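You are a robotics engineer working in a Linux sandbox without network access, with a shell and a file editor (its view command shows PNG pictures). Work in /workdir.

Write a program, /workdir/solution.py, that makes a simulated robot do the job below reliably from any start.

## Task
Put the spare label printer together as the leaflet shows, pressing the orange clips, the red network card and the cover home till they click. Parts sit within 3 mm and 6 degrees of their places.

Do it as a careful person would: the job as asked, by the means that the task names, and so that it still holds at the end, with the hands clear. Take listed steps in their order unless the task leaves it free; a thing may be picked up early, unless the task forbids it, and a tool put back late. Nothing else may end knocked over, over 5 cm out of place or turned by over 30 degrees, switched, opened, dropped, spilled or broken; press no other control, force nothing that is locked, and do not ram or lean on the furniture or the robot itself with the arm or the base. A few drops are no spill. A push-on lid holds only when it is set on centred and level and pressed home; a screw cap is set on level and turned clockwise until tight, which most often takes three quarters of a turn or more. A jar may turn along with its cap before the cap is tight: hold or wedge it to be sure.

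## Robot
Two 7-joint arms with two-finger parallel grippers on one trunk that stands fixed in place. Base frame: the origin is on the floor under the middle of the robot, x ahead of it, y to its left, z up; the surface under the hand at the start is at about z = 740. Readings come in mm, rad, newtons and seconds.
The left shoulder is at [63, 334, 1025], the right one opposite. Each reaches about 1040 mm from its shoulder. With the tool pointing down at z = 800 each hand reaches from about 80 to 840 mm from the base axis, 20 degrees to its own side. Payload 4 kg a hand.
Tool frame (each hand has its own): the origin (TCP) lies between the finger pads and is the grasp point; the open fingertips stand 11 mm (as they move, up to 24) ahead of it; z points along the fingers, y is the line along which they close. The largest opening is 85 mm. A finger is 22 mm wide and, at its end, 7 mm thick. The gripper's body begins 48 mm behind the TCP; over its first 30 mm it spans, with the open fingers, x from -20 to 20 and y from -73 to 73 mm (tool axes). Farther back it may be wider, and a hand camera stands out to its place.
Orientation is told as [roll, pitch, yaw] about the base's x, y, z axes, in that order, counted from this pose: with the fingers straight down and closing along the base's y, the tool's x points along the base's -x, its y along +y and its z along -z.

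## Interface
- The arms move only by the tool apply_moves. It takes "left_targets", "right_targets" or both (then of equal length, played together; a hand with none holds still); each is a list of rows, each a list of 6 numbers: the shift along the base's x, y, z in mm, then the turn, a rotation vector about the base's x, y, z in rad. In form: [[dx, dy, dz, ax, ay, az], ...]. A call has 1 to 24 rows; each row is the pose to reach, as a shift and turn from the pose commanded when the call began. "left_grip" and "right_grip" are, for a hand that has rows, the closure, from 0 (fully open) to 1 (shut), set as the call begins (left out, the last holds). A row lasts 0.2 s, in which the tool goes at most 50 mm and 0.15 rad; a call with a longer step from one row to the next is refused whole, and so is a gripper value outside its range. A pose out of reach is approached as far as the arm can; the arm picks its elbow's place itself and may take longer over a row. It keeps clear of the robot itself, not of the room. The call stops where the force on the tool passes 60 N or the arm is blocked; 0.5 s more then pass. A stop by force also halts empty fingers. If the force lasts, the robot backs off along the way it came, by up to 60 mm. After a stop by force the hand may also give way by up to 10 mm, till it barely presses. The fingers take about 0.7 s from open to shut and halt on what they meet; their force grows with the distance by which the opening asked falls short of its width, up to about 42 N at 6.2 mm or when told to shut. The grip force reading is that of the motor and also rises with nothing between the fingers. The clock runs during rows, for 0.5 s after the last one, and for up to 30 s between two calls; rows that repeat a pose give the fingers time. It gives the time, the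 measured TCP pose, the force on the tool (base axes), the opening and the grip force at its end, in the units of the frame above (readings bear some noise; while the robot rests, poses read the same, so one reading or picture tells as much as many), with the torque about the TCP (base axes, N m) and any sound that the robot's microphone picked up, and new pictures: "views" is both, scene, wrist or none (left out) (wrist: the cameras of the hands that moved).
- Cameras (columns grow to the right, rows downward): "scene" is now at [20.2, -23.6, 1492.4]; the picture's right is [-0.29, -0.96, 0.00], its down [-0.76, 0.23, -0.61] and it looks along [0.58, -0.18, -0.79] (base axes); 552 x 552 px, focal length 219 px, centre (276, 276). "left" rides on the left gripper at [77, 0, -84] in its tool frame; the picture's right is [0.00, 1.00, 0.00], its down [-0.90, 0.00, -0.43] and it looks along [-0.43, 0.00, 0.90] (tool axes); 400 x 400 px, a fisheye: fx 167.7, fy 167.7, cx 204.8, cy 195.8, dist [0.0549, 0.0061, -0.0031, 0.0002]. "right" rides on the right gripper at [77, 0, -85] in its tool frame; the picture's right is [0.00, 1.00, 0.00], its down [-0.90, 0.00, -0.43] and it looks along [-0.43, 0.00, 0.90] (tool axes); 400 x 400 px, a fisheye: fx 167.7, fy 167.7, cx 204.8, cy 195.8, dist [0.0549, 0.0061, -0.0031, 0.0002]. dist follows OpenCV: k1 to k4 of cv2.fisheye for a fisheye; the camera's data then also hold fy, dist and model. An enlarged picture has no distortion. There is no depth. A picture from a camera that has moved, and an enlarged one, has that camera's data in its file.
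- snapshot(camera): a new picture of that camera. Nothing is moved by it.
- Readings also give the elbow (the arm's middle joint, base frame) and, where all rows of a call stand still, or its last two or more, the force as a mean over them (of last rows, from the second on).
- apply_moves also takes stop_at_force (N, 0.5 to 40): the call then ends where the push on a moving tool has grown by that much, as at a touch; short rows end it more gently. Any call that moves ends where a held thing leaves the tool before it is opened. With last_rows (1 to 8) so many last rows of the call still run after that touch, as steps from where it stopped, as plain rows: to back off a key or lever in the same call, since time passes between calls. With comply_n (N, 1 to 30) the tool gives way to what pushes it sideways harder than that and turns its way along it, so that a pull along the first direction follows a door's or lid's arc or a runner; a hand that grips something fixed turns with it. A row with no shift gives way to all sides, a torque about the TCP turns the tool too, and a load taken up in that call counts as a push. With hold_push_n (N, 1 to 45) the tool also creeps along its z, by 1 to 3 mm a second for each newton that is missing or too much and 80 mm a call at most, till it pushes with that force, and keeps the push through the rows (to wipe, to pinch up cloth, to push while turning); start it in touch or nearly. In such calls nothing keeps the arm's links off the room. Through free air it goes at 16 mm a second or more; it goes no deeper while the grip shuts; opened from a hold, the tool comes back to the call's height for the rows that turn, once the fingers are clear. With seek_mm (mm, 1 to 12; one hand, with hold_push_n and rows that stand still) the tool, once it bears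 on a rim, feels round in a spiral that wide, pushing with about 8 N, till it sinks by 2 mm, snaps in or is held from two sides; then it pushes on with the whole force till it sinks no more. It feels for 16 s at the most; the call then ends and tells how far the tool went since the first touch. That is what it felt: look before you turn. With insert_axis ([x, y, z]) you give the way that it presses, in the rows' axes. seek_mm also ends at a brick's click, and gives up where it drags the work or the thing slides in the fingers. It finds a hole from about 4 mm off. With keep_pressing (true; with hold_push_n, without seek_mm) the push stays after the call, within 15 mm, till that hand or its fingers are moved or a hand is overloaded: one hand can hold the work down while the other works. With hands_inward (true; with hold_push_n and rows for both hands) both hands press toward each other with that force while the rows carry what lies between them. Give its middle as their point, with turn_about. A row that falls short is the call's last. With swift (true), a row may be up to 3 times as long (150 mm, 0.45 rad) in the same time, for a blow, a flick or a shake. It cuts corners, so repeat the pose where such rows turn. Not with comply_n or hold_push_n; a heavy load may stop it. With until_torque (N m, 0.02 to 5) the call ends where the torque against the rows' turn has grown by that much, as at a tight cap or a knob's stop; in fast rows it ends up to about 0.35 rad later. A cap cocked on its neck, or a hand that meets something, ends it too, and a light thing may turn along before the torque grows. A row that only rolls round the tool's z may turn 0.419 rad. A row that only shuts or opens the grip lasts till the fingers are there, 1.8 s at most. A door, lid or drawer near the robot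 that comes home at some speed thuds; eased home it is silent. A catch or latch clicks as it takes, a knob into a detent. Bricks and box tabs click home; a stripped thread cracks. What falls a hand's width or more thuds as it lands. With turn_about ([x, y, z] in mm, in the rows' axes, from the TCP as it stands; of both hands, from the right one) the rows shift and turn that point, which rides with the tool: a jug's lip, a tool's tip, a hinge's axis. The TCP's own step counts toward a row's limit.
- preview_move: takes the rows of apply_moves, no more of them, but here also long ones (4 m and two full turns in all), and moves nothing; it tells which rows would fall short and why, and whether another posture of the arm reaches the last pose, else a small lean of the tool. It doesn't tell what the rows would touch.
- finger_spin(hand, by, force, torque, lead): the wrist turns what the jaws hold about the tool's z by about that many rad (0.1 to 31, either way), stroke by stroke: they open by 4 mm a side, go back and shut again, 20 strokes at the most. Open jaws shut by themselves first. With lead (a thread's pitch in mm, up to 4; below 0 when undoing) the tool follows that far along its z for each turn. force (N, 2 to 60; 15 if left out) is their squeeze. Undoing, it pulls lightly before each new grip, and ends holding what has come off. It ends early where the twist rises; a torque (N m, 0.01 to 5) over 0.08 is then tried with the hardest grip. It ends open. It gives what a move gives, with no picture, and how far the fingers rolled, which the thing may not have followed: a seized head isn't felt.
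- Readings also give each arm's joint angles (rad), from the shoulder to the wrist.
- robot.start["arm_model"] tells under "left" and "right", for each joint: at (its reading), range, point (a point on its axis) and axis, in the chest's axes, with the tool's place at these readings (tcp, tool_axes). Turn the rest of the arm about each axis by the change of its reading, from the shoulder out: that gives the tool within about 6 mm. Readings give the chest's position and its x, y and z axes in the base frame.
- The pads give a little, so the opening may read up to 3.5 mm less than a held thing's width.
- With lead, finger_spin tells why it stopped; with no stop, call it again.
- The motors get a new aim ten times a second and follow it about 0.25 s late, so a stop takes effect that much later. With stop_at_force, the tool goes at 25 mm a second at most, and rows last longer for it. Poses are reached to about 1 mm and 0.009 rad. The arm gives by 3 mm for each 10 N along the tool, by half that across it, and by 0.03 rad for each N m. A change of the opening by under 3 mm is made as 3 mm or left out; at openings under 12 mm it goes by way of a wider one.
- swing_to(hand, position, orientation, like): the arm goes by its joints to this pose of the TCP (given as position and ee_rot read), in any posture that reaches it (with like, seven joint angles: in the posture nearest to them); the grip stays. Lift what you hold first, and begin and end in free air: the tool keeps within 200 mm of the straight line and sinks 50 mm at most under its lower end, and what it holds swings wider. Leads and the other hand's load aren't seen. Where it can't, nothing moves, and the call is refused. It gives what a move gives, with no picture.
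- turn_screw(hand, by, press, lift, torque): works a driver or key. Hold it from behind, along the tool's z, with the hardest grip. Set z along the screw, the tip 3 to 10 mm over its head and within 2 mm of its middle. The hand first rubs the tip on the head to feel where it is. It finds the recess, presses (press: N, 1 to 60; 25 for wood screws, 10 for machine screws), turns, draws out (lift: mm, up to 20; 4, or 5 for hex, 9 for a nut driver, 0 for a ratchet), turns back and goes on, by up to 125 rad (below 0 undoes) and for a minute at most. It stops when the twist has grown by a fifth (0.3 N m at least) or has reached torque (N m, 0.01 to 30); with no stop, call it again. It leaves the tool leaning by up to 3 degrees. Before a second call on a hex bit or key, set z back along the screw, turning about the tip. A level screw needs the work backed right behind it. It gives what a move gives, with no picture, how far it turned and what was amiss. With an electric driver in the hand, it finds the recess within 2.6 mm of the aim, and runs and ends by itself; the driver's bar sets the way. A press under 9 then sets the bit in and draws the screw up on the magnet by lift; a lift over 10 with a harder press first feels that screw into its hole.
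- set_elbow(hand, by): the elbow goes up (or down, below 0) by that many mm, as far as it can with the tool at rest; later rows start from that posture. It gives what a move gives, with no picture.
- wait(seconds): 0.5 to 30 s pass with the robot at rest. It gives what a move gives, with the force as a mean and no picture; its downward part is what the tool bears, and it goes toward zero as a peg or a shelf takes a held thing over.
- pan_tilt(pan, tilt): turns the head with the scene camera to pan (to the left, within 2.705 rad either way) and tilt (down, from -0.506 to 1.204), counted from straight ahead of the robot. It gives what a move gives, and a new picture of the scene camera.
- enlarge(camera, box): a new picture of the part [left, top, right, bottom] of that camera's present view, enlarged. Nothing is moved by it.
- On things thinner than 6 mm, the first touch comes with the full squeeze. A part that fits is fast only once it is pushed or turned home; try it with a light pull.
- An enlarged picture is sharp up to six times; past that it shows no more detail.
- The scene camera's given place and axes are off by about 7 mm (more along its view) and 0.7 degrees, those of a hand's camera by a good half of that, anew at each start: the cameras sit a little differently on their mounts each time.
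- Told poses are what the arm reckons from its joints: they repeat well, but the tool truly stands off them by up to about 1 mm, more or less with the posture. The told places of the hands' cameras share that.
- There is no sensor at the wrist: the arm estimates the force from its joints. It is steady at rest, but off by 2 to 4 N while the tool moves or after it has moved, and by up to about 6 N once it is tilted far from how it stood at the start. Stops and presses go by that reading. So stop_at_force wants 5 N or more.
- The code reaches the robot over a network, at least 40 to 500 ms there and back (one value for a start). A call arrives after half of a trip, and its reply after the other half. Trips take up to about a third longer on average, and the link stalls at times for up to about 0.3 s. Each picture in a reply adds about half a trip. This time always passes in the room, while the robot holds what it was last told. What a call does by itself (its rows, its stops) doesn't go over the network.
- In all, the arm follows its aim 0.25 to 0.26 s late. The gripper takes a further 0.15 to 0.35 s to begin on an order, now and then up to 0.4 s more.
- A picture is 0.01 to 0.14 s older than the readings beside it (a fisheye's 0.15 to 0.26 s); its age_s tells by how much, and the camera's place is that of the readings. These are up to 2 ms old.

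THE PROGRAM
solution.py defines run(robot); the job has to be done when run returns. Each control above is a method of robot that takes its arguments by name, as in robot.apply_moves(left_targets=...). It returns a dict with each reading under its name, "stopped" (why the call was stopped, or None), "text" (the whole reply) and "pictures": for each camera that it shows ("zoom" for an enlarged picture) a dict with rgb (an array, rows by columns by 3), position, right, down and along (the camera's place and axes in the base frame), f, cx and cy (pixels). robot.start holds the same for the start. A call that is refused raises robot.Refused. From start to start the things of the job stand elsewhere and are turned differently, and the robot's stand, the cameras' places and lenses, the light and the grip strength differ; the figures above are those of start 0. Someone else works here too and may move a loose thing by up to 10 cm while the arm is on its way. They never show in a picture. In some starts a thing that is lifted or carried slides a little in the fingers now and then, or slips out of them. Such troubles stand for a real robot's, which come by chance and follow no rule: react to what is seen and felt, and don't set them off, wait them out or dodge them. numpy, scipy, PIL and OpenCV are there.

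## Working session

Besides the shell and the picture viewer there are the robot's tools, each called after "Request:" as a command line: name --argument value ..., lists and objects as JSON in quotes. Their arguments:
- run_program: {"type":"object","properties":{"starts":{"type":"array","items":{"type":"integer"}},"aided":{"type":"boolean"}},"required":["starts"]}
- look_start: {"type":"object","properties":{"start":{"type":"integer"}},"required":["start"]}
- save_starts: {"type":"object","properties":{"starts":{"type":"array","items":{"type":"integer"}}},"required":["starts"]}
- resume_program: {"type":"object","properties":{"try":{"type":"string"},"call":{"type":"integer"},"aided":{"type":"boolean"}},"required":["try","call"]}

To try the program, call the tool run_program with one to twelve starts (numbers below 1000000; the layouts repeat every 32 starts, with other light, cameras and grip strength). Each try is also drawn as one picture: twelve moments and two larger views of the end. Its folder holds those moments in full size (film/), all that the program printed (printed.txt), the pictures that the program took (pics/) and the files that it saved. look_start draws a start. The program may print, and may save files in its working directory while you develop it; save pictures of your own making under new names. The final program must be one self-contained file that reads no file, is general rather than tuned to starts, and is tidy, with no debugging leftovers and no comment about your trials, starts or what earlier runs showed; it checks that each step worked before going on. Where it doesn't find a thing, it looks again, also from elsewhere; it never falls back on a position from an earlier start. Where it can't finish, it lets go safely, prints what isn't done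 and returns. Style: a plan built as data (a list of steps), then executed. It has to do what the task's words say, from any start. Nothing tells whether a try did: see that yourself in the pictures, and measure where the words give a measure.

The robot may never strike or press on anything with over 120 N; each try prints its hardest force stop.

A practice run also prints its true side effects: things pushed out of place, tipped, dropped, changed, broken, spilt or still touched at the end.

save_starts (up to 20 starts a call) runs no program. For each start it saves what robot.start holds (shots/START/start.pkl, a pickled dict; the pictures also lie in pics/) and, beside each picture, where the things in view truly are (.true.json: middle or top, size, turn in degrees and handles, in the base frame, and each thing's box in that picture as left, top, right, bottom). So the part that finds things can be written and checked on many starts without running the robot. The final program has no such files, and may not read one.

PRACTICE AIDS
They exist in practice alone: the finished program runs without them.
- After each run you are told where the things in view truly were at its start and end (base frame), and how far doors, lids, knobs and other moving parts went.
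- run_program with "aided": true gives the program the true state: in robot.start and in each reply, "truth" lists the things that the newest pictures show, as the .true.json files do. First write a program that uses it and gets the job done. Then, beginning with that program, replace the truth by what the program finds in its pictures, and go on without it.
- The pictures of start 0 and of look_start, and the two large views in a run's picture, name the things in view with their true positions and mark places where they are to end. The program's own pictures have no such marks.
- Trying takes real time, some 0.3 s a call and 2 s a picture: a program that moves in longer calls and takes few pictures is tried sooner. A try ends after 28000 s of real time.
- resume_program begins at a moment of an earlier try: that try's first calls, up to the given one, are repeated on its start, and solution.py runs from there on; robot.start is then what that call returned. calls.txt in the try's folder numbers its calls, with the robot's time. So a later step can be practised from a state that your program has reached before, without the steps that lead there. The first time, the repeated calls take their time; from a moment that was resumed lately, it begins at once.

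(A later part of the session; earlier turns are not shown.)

```bash
cd /workdir; ls; ls src dev; wc -l src/*.py; cat src/a_geom.py src/b_shapes.py
```

```text
data
dev
pics
runs
shots
solution.py
src
start0
dev:
base.pkl
base2.pkl
basefit.py
common.py
e1.py
e2.py
e3.py
e4.py
e5.py
e6.py
e7.py
e8.py
log.py
mk.sh
mont.py
partfit.py
tools.py

src:
a_geom.py
b_shapes.py
c1_view.py
c2_kinds.py
c3_sight.py
d_arm.py
  198 src/a_geom.py
  108 src/b_shapes.py
  187 src/c1_view.py
   58 src/c2_kinds.py
  232 src/c3_sight.py
  148 src/d_arm.py
  931 total
import functools
import itertools
from collections import namedtuple

import cv2
import numpy as np
from scipy.spatial.transform import Rotation

# ---------------------------------------------------------------------------
# Geometry: poses are 4 x 4 matrices, lengths are in mm
# ---------------------------------------------------------------------------
UP = np.array([0.0, 0.0, 1.0])
HAND_DOWN = np.diag([-1.0, 1.0, -1.0])


def rot(vector):
    return Rotation.from_rotvec(np.array(vector, float)).as_matrix()


def rotvec(matrix):
    return Rotation.from_matrix(matrix).as_rotvec()


def rot_x(degrees):
    return rot([np.radians(degrees), 0, 0])


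def rot_y(degrees):
    return rot([0, np.radians(degrees), 0])


def rot_z(degrees):
    return rot([0, 0, np.radians(degrees)])


def pose(position=(0, 0, 0), rotation=None):
    matrix = np.eye(4)
    matrix[:3, 3] = position
    if rotation is not None:
        matrix[:3, :3] = rotation
    return matrix


def inv(frame):
    return pose(-frame[:3, :3].T @ frame[:3, 3], frame[:3, :3].T)


def carry(frame, points):
    return np.asarray(points, float) @ frame[:3, :3].T + frame[:3, 3]


def shifted(frame, by):
    return pose(frame[:3, 3] + by, frame[:3, :3])


def unit(vectors):
    return vectors / np.maximum(np.linalg.norm(vectors, axis=-1, keepdims=True), 1e-9)


def gap(a, b):
    """The distance (mm) and the angle (degrees) between two poses."""
    return (np.linalg.norm(a[:3, 3] - b[:3, 3]),
            np.degrees(np.linalg.norm(rotvec(a[:3, :3] @ b[:3, :3].T))))


def heading(vector):
    return np.degrees(np.arctan2(vector[1], vector[0]))


def between(a, b, share):
    turn = rot(share * rotvec(b[:3, :3] @ a[:3, :3].T))
    return pose(a[:3, 3] + share * (b[:3, 3] - a[:3, 3]), turn @ a[:3, :3])


# ---------------------------------------------------------------------------
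# Shapes: unions of convex prisms
# ---------------------------------------------------------------------------
class Prism:
    """A convex outline drawn out along one axis; a rounded one has no lengthwise edges."""

    def __init__(self, colour, outline, axis, low, high, rounded=False):
        outline = np.array(outline, float)
        count = len(outline)
        across = [i for i in range(3) if i != axis]
        corners = np.zeros((2, count, 3))
        corners[:, :, across] = outline
        corners[0, :, axis], corners[1, :, axis] = sorted((low, high))
        along = np.eye(3)[axis]
        sides = unit(np.cross(np.roll(corners[0], -1, 0) - corners[0], along))
        sides *= np.sign(sides[0] @ (corners[0, 0] - corners[0].mean(0)))
        self.colour, self.rounded = colour, rounded
        self.corners = corners.reshape(-1, 3)
        self.normals = np.vstack([sides, -along, along])
        self.offsets = (self.normals @ self.corners.T).max(1)
        self.faces = [corners[[0, 0, 1, 1], [i, (i + 1) % count, (i + 1) % count, i]]
                      for i in range(count)] + [corners[0], corners[1]]
        self.edges = []
        for i in range(count):
            j = (i + 1) % count
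            self.edges.append((corners[0, i], corners[0, j], sides[i], -along, False))
            self.edges.append((corners[1, i], corners[1, j], sides[i], along, False))
            self.edges.append((corners[0, j], corners[1, j], sides[i], sides[j], rounded))


def box(colour, x, y, z):
    return Prism(colour, [(x[0], y[0]), (x[1], y[0]), (x[1], y[1]), (x[0], y[1])], 2, *z)


def rod(colour, axis, centre, radius, span, sides=16):
    angles = (np.arange(sides) + 0.5) * 2 * np.pi / sides
    outline = np.c_[np.cos(angles), np.sin(angles)] * radius * (1 + 3.3 / sides ** 2) + centre
    return Prism(colour, outline, axis, *span, rounded=True)


def half(size, middle=0.0):
    return middle - size / 2, middle + size / 2


class Shape:
    """Prisms, with points sampled along their edges and over their surface."""

    def __init__(self, prisms, edge_step=2.0, skin_step=3.0):
        self.prisms = prisms
        self.corners = np.vstack([p.corners for p in prisms])
        self.low, self.high = self.corners.min(0), self.corners.max(0)
        self.middle = (self.low + self.high) / 2
        self.radius = float(np.linalg.norm(self.corners - self.middle, axis=1).max())
        rows = []
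        for index, prism in enumerate(prisms):
            for a, b, first, second, outline_only in prism.edges:
                length = np.linalg.norm(b - a)
                count = max(1, round(length / edge_step)) if length > 0.7 else 0
                for share in (np.arange(count) + 0.5) / max(count, 1):
                    rows.append(np.r_[a + share * (b - a), (b - a) / length, first, second, outline_only, index])
        rows = np.array(rows)
        rows = rows[self.real_edges(rows[:, :3], rows[:, 6:9], rows[:, 9:12], rows[:, 13].astype(int))]
        self.edge_points, self.edge_ways = rows[:, :3], rows[:, 3:6]
        self.edge_normals = rows[:, 6:9], rows[:, 9:12]
        self.outline_only, self.edge_prism = rows[:, 12] > 0, rows[:, 13].astype(int)
        skin = [np.c_[points, np.tile(np.r_[normal, index, area], (len(points), 1))]
                for index, prism in enumerate(prisms)
                for face, normal in zip(prism.faces, prism.normals)
                for points, area in [face_points(face, normal, prism, skin_step)]]
        skin = np.vstack(skin)
        skin = skin[self.distance(skin[:, :3] + 0.02 * skin[:, 3:6]) > 0]
        self.skin, self.skin_normals, self.skin_areas = skin[:, :3], skin[:, 3:6], skin[:, 7]
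        self.skin_colours = np.array([prisms[int(i)].colour for i in skin[:, 6]])

    def real_edges(self, points, first, second, owners):
        """Which edge points are neither buried nor on a flush joint between prisms of one colour."""
        colours = np.array([p.colour for p in self.prisms] + [""])
        probes = []
        for way in (first + second, first - second, second - first):
            spots = points + 0.1 * unit(way)
            inside = np.array([(spots @ p.normals.T - p.offsets).max(1) < 0 for p in self.prisms])
            probes.append(colours[np.where(inside.any(0), inside.argmax(0), -1)])
        out, left, right = (probe != "" for probe in probes)
        flush = ~out & (left != right) & (np.where(left, probes[1], probes[2]) == colours[owners])
        return ~(flush | (out & left & right) | (out & ((first * second).sum(1) > 0.8)))

    def distance(self, points):
        """How far points lie outside (a lower bound; negative inside)."""
        return np.min([(points @ p.normals.T - p.offsets).max(1) for p in self.prisms], axis=0)

    def hides(self, eye, points, slack=0.6):
        """Which of the points the shape hides from the eye."""
        rays = points - eye
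        reach = 1 - slack / np.linalg.norm(rays, axis=1)
        hidden = np.zeros(len(points), bool)
        for prism in self.prisms:
            rate = prism.normals @ rays.T
            rate[np.abs(rate) < 1e-9] = 1e-9
            where = (prism.offsets - 0.02 - prism.normals @ eye)[:, None] / rate
            enter = np.where(rate < 0, where, 0).max(0)
            hidden |= enter < np.minimum(np.where(rate > 0, where, 1).min(0), reach)
        return hidden

    def visible_edges(self, eye):
        rays = eye - self.edge_points
        first, second = ((n * rays).sum(1) > 0 for n in self.edge_normals)
        chosen = np.flatnonzero(np.where(self.outline_only, first != second, first | second))
        return chosen[~self.hides(eye, self.edge_points[chosen])]


def face_points(face, normal, prism, step):
    """A grid of points on one face of a prism, and the area that each stands for."""
    u = unit(face[1] - face[0])
    v = np.cross(normal, u)
    ticks, area = [], 1.0
    for way in (u, v):
        low, high = ((face - face[0]) @ way).min(), ((face - face[0]) @ way).max()
        count = max(1, round((high - low) / step)) if high - low > 0.7 else 0
        ticks.append(low + (np.arange(count) + 0.5) * (high - low) / max(count, 1))
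        area *= (high - low) / max(count, 1)
    points = face[0] + (ticks[0][:, None, None] * u + ticks[1][None, :, None] * v).reshape(-1, 3)
    return points[(points @ prism.normals.T - prism.offsets).max(1) < 1e-3], area


# ---------------------------------------------------------------------------
# The things of the job. Printer axes: x to its right, y to its rear, z up.
# Each part is drawn the way it sits in the printer.
# ---------------------------------------------------------------------------
PRINT = 0.05
FLOOR = 12.0


def mirrored(span, side):
    return tuple(sorted((side * span[0], side * span[1])))


def walls(colour, x, y, z, thickness=3.0):
    inner = (x[0] + thickness, x[1] - thickness)
    return [box(colour, (x[0], inner[0]), y, z), box(colour, (inner[1], x[1]), y, z),
            box(colour, inner, (y[0], y[0] + thickness), z), box(colour, inner, (y[1] - thickness, y[1]), z)]


def base_prisms():
    prisms = [box("grey", half(168), half(208), (3.6, FLOOR)),
              box("grey", half(152), (96, 104), (FLOOR, 43)),
              box("grey", half(160), (96, 99.7), (43, 50.4)),
              box("grey", half(72), (-104, -97.8), (FLOOR, 23.2)),
              rod("green", 2, (65.1, -92.2), 7.3, (42, 44.5), 20),
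              rod("yellow", 0, (-37.6, 31.5), 7, (-65.6, -60.5)),
              box("dark", (-76, -65.6), (-42.7, -30.2), (FLOOR, 37)),
              *walls("dark", half(19.2, -62), half(43.2, 50), (FLOOR, 29.2)),
              *walls("dark", half(25.3, 62), half(57.3, 50), (FLOOR, 35.2))]
    for side in (-1, 1):
        fork = half(13.9, 46 * side)
        prisms += [box("grey", mirrored((76, 84), side), (-79.3, 104), (FLOOR, 43)),
                   box("grey", mirrored((76, 80), side), (-75.5, 96), (43, 50.4)),
                   box("grey", mirrored((44.8, 84), side), (-104, -79.3), (FLOOR, 42)),
                   box("grey", mirrored((36, 44.8), side), (-104, -97.6), (FLOOR, 29.2)),
                   box("grey", mirrored((36, 44.8), side), (-86.3, -79.3), (FLOOR, 29.2)),
                   box("dark", fork, (-65, -57.55), (FLOOR, 44.3)),
                   box("dark", fork, (-57.55, -50.7), (FLOOR, 28.5)),
                   box("dark", fork, (-50.7, -43.2), (FLOOR, 44.3)),
                   rod("dark", 2, (33 * side, -20), 5.8, (FLOOR, 40), 12),
                   rod("steel", 2, (33 * side, -20), 2.45, (40, 54), 8),
                   rod("dark", 0, (50 + 22 * side, 25.8), 4.8, half(49.6), 12),
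                   *walls("dark", half(23.2, 36.5 * side), half(67.3, 50), (FLOOR, 20.2))]
    return prisms


BASE = Shape(base_prisms(), 3.0, 6.0)
BOARD = Shape([box("wood", half(160), half(250), (0, 7))]
              + [box("wood", half(50), half(4.5, y), (7, 12)) for y in (-110, -90)]
              + [box("wood", half(60), half(6, y), (7, 12)) for y in (57, 93)], 5.0, 8.0)
LEAFLET = Shape([Prism("sheet", [(-96.5, 1), (53, 265), (96.5, 1)], 0, -210, 210)], 8.0, 14.0)
ROLLER = Shape([rod("dark", 0, (0, 0), 7.9, half(71.2)), rod("grey", 0, (0, 0), 8.7, (-65.2, -60.1)),
                rod("steel", 0, (0, 0), 2.95, (-60.1, -35.6), 10), rod("steel", 0, (0, 0), 2.95, (35.6, 59.5), 10)],
               1.5, 2.5)
CLIP = Shape([box("orange", half(19.8), half(28.6), (6.5, 16.3)), *walls("orange", half(19.8), half(28.6), (0, 6.5), 2.6)],
             1.0, 2.5)
HEAD = Shape([box("steel", half(82), (9.4, 25), (0, 5.8)), box("steel", half(60), (-25, 9.4), (0, 5.8)),
              box("green", half(43.8), half(15.8, 5), (5.8, 21.4)),
              box("pine", half(56), (-22, -10.1), (5.8, 5.8 + PRINT))]
             + [rod("bore", 2, (x, 17.05), 3.1, (-PRINT, 5.8 + PRINT), 12) for x in (-33.1, 33.1)], 1.5, 3.0)
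BAR = Shape([box("dark", half(87.8), half(9.9), (0.6, 22.4)),
             Prism("steel", [(-4.95, 22.4), (4.95, 22.4), (4.95, 26.2), (4.4, 27.5), (3.2, 28), (-3.2, 28),
                             (-4.4, 27.5), (-4.95, 26.2)], 0, *half(87.2), rounded=True)], 1.5, 3.0)
ROLL = Shape([rod("paper", 0, (0, 0), 29, half(52), 32), rod("bore", 0, (0, 0), 13.4, half(52 + 2 * PRINT))], 2.0, 4.0)
GUIDE = Shape([box("blue", (-8, 8), half(60), (0, 12)),
               Prism("blue", [(-30, 12), (30, 12), (30, 42), (18, 54), (-18, 54), (-30, 42)], 0, -8, -2)], 1.5, 3.0)
CARD = Shape([box("red", half(12), half(36), (0, 51.7)), box("yellow", half(12 + 2 * PRINT), half(28), (0.8, 8.8))],
             1.2, 2.5)
BATTERY = Shape([box(colour, half(18), half(50), z) for colour, z in
                 (("dark", (0, 39.8)), ("yellow", (39.8, 50)), ("dark", (50, 55.2)))], 1.5, 3.0)
COVER = Shape([box("teal", half(167.4), half(182.4), (0, 45.5)), box("teal", half(54.2), half(15.4), (45.5, 62.2))]
              + [box("pane", half(99.8), half(44.8, y), (45.5, 45.5 + PRINT)) for y in (-50, 50)], 3.0, 7.0)


def fingertip(opening):
    """How far the fingertips stand ahead of the TCP."""
    return 11 + 0.94 * (np.sqrt(57.15 ** 2 - (opening / 2 - 4.9) ** 2) - 43.04)


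def link(a, b, width, depth):
    a, b = np.array(a, float), np.array(b, float)
    along = unit(b - a) * width / 2
    side = along[::-1] * [1, -1]
    return Prism("hand", [a - along + side, b + along + side, b + along - side, a - along - side], 0, *half(depth))


HAND_BODY = [Prism("hand", [(-20, -47), (20, -47), (43, -80), (38, -97), (-38, -97), (-43, -80)], 0, -19, 19),
             rod("hand", 2, (0, 0), 39, (-150, -95), 10), rod("hand", 2, (0, 0), 47, (-340, -150), 10),
             box("hand", (-55, -30), half(34), (-126, -84)), box("hand", (40, 84), half(92), (-180, -126))]
HAND_CAMERA = box("hand", (40, 101), half(28), (-126, -81))


@functools.lru_cache(maxsize=None)
def hand_shape(opening, with_camera=True):
    inner, tip = opening / 2, fingertip(opening)
    prisms = HAND_BODY + [HAND_CAMERA] * with_camera
    for side in (-1, 1):
        flip = np.array([side, 1])
        back = [(inner + 7.5, tip - 6), (inner + 11, tip - 6), (inner + 13.7, tip - 13),
                (inner + 13.7, tip - 40), (inner + 7.5, tip - 40)]
        knuckle = [(inner + 1, tip - 37.5), (inner + 14, tip - 37.5), (inner + 33, tip - 45),
                   (inner + 33, tip - 56), (inner + 1, tip - 52)]
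        prisms += [box("pad", half(22), mirrored((inner, inner + 7.5), side), (tip - 37.5, tip)),
                   Prism("finger", back * flip, 0, *half(15)), Prism("finger", knuckle * flip, 0, *half(28)),
                   link(flip * (inner + 26, tip - 52), flip * (63, -70 - opening / 4), 14, 15),
                   link(flip * (inner + 7.5, tip - 46), flip * (13, -85), 13, 38)]
    return Shape(prisms, 4.0, 7.0)
```

```bash
cd /workdir; cat src/c1_view.py src/c2_kinds.py
```

```text
# ---------------------------------------------------------------------------
# Pictures, and fitting shapes to the edges in them
# ---------------------------------------------------------------------------
class View:
    """A picture with its camera; mount is the camera's true pose seen from its told pose."""

    def __init__(self, picture, mount=None):
        self.rgb = picture["rgb"]
        axes = np.array([picture["right"], picture["down"], picture["along"]], float).T
        self.told = pose(picture["position"], Rotation.from_matrix(axes).as_matrix())
        self.mount = np.eye(4) if mount is None else mount
        self.focal = picture["f"]
        self.centre = np.array([picture["cx"], picture["cy"]]) - 0.5
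        self.bend = picture["dist"] if picture.get("model") == "fisheye" else None
        self.tones = cv2.GaussianBlur(np.log(self.rgb.astype(np.float32) + 20), (0, 0), 0.7)
        self.logs = np.log(cv2.GaussianBlur(self.rgb.astype(np.float32), (0, 0), 1.0) + 4)
        self.screens, self.bench, self.shares = [], None, None
        self.coloured = functools.lru_cache(maxsize=4)(functools.partial(colour_shares, self))

    @property
    def frame(self):
        return self.told @ self.mount

    @property
    def eye(self):
        return self.frame[:3, 3]

    def pixels(self, local):
        if self.bend is None:
            return self.centre + self.focal * local[..., :2] / np.maximum(local[..., 2:], 1.0)
        off = np.linalg.norm(local[..., :2], axis=-1, keepdims=True) + 1e-9
        angle = np.arctan2(off, local[..., 2:])
        bent = angle * (1 + sum(k * angle ** (2 * i + 2) for i, k in enumerate(self.bend)))
        return self.centre + self.focal * bent * local[..., :2] / off

    def project(self, points):
        return self.pixels(carry(inv(self.frame), points))

    def rays(self, pixels):
        flat = (np.asarray(pixels, float) - self.centre) / self.focal
        if self.bend is not None:
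            bent = np.linalg.norm(flat, axis=-1, keepdims=True) + 1e-9
            angle = bent
            for _ in range(6):
                angle = bent / (1 + sum(k * angle ** (2 * i + 2) for i, k in enumerate(self.bend)))
            flat = flat / bent * np.tan(np.minimum(angle, 1.5))
        return unit(np.concatenate([flat, np.ones_like(flat[..., :1])], -1)) @ self.frame[:3, :3].T

    def ground(self, pixels, height):
        rays = self.rays(pixels)
        return self.eye + rays * (height - self.eye[2]) / np.minimum(rays[..., 2:], -1e-3)

    def shows(self, pixels, margin=2):
        return np.all((pixels >= margin) & (pixels <= np.array(self.rgb.shape[1::-1]) - 1 - margin), axis=-1)

    def screened(self, points, screens=()):
        """Which of the points lie behind the view's own screens, or the given (shape, pose) pairs."""
        hidden = np.zeros(len(points), bool)
        for shape, frame in (*self.screens, *screens):
            back = inv(frame)
            hidden |= shape.hides(carry(back, self.eye), carry(back, points))
        return hidden


def sample(image, pixels):
    flat = pixels.reshape(len(pixels), -1, 2).astype(np.float32)
    values = cv2.remap(image, flat[..., 0], flat[..., 1], cv2.INTER_LINEAR, borderMode=cv2.BORDER_REPLICATE)
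    return values.reshape(pixels.shape[:-1] + image.shape[2:])


class Trace:
    """The visible edge points of a shape in one view, and the picture's edges near each."""

    def __init__(self, view, shape, frame, reach, screens=()):
        chosen = shape.visible_edges(carry(inv(frame), view.eye))
        world = carry(frame, shape.edge_points[chosen])
        pixels = view.project(world)
        keep = view.shows(pixels, 4)
        keep[keep] = ~view.screened(world[keep], screens)
        chosen, world, pixels = chosen[keep], world[keep], pixels[keep]
        ways = view.project(world + 0.5 * shape.edge_ways[chosen] @ frame[:3, :3].T) - pixels
        self.view, self.chosen, self.points, self.pixels = view, chosen, shape.edge_points[chosen], pixels
        self.normals = unit(ways)[:, ::-1] * [1, -1]
        self.scale = 1 / np.linalg.norm(
            np.cross(view.rays(pixels + self.normals), world - view.eye), axis=1)
        self.peaks, self.strengths = np.zeros((2, len(chosen), 4))
        if len(chosen):
            self.find_peaks(unit(ways), int(np.clip(reach * np.median(self.scale), 3, 40)) + 2)

    def find_peaks(self, ways, span):
        steps = np.arange(-span, span + 1.0)
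        line = self.pixels[:, None] + steps[None, :, None] * self.normals[:, None]
        profile = sum(sample(self.view.tones, line + k * ways[:, None]) for k in (-2, -1, 0, 1, 2)) / 5
        slope = np.linalg.norm(profile[:, 2:] - profile[:, :-2], axis=2)
        before, here, after = slope[:, :-2], slope[:, 1:-1], slope[:, 2:]
        height = np.where((here > before) & (here >= after) & self.view.shows(line[:, 2:-2]), here, 0)
        place = steps[2:-2] + 0.5 * (before - after) / np.minimum(before - 2 * here + after, -1e-6)
        best = np.argsort(-height, axis=1)[:, :4]
        self.peaks = np.take_along_axis(place, best, 1)
        height = np.take_along_axis(height, best, 1)
        self.strengths = np.clip((height - 0.04) / 0.25, 0, 1)

    def offsets(self, frame, mount=None):
        """How far (pixels) each point has moved along its normal, with the shape at this pose."""
        camera = self.view.frame if mount is None else self.view.told @ mount
        moved = self.view.pixels(carry(inv(camera) @ frame, self.points))
        return ((moved - self.pixels) * self.normals).sum(1)

    def pull(self, offsets, width):
        """Each point's miss (mm) from its likeliest edge, and the trust in that edge."""
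        miss = (self.peaks - offsets[:, None]) / self.scale[:, None]
        spread = np.maximum(width, 0.7 / self.scale)[:, None]
        trust = self.strengths * np.exp(-0.5 * (miss / spread) ** 2)
        best = trust.argmax(1)[:, None]
        return np.take_along_axis(miss, best, 1)[:, 0], np.take_along_axis(trust, best, 1)[:, 0]


def settle(measure, count, prior, widths):
    """Robust least squares over count numbers that start at zero.

    measure(values) gives the offsets of each trace; prior holds the numbers' expected spread.
    Returns the numbers, and the share of the edge points that found their edge.
    """
    values = np.zeros(count)
    support = 0.0
    for width in widths:
        traces = measure(values, width)
        if not sum(len(t.points) for t, _ in traces):
            return values, 0.0
        start = values.copy()
        base = [offsets(start) for _, offsets in traces]
        slopes = [np.stack([(offsets(start + 1e-2 * step) - zero) / (1e-2 * t.scale) for step in np.eye(count)], 1)
                  for (t, offsets), zero in zip(traces, base)]
        for _ in range(6):
            matrix, vector = np.diag(1 / prior ** 2), -values / prior ** 2
            trusts = []
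            for (trace, _), zero, slope in zip(traces, base, slopes):
                miss, trust = trace.pull(zero + trace.scale * (slope @ (values - start)), width)
                weight = trust / max(width, 0.5) ** 2 / 4
                matrix += slope.T @ (weight[:, None] * slope)
                vector += slope.T @ (weight * miss)
                trusts.append(trust)
            values += np.linalg.solve(matrix, vector)
        support = np.concatenate(trusts).mean()
    return values, support


def nudged(frame, pivot, values):
    """The pose shifted by values[:3] (mm) and turned by values[3:] (degrees) about the pivot."""
    return pose(pivot + values[:3], rot(np.radians(values[3:6]))) @ shifted(frame, -pivot)


ON_BENCH = np.array([8, 8, 0.01, 0.01, 0.01, 10])
ANY_WAY = np.array([8, 8, 8, 10, 10, 10.0])


def fit(views, shape, frame, freedom=ON_BENCH, widths=(2.0, 1.0, 0.5, 0.4), screens=()):
    """Refine a shape's pose on the edges in the views; gives the pose and its support (0 to 1)."""
    pivot = carry(frame, shape.middle)

    def measure(values, width):
        traces = [Trace(v, shape, nudged(frame, pivot, values), 2.5 * width, screens) for v in views]
        return [(t, lambda x, t=t: t.offsets(nudged(frame, pivot, x))) for t in traces]

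    values, support = settle(measure, 6, np.asarray(freedom, float), widths)
    return nudged(frame, pivot, values), support


def fit_mount(views, shape, frame, mount, widths):
    """Refine both a shape's pose on the bench and the camera's mount, from views taken all round it."""
    pivot = carry(frame, shape.middle)

    def remounted(values):
        return mount @ pose(values[6:9], rot(np.radians(values[9:])))

    def measure(values, width):
        for view in views:
            view.mount = remounted(values)
        traces = [Trace(v, shape, nudged(frame, pivot, values), 2.5 * width) for v in views]
        return [(t, lambda x, t=t: t.offsets(nudged(frame, pivot, x), remounted(x))) for t in traces]

    values, support = settle(measure, 12, np.r_[ON_BENCH, 4, 4, 8, 0.6, 0.6, 0.6], widths)
    for view in views:
        view.mount = remounted(values)
    return nudged(frame, pivot, values), remounted(values), support


# ---------------------------------------------------------------------------
# What is known of each kind of thing
# ---------------------------------------------------------------------------
BENCH = 740.0
X, Y, Z = np.eye(3)
HALF_TURN = [np.eye(3), rot_z(180)]
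NO_TURN = [np.eye(3)]

# marks: the colours that give it away; rests: which of its axes may point up, the usual one first;
# turns: the turns that leave it the same; grips: (closing axis, spans of the block that the pads may take)
Kind = namedtuple("Kind", "name shape marks rests turns grips")
KINDS = {kind.name: kind for kind in (
    Kind("leaflet", LEAFLET, ("pale",), [Z], NO_TURN, []),
    Kind("base", BASE, ("pale", "dark"), [Z], NO_TURN, []),
    Kind("board", BOARD, ("wood",), [Z], NO_TURN, []),
    Kind("cover", COVER, ("teal",), [Z], HALF_TURN,
         [(1, (half(54), half(16), (46, 62))), (0, (half(54), half(16), (46, 62)))]),
    Kind("roll", ROLL, ("pale",), [Z, X], [rot_x(spin) @ flip for spin in range(0, 360, 15) for flip in HALF_TURN],
         [(0, (half(52), half(40), half(44))), (1, (half(52), half(58), half(8))), (2, (half(52), half(8), half(58)))]),
    Kind("guide", GUIDE, ("blue",), [Z, X, (-0.973, 0, -0.231), Y, -Y], NO_TURN,
         [(1, ((-8, -2), half(60), (0, 42))), (0, ((-8, -2), half(50), (16, 54))), (2, ((-8, -2), half(36), (0, 54)))]),
    Kind("card", CARD, ("red",), [X, Z, -Z, Y], HALF_TURN,
         [(axis, (half(12), half(36), (0, 52))) for axis in (1, 0, 2)]),
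    Kind("head", HEAD, ("green",), [Z, -Z, (0, 0.577, -0.817), (0, -0.79, -0.613)], NO_TURN,
         [(axis, (half(44), half(16, 5), (6, 21.4))) for axis in (1, 0)] + [(0, (half(60), (-25, 9), (0, 6)))]),
    Kind("clip", CLIP, ("orange",), [Z, -Z, X, Y], HALF_TURN,
         [(axis, (half(20), half(29), (0, 16.5))) for axis in (0, 1, 2)]),
    Kind("roller", ROLLER, ("dark",), [Z], NO_TURN, [(1, (half(70), half(16), half(8)))]),
    Kind("battery", BATTERY, ("dark",), [Z, X, Y, -Z], HALF_TURN,
         [(axis, (half(18), half(50), (0, 55.5))) for axis in (1, 0, 2)]),
    Kind("bar", BAR, ("dark", "pale"), [Z, Y, -Z], HALF_TURN,
         [(axis, (half(88), half(10), (0, 28))) for axis in (1, 2)]))}


class Thing:
    def __init__(self, kind, frame):
        self.kind, self.shape, self.frame = kind, kind.shape, frame
        self.seated = False

    @property
    def middle(self):
        return carry(self.frame, self.shape.middle)


def upright(up):
    """The smallest turn that brings a direction to point up."""
    axis = np.cross(up, UP)
    angle = np.arctan2(np.linalg.norm(axis), up[2])
    return rot(angle * (unit(axis) if np.linalg.norm(axis) > 1e-6 else X))


def resting(shape, turn, place, level):
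    """The pose with this turn that has the shape's middle over a place and its lowest point at a level."""
    origin = np.r_[place[:2], 0] - turn @ shape.middle
    origin[2] = level - (shape.corners @ turn[2]).min()
    return pose(origin, turn)
```

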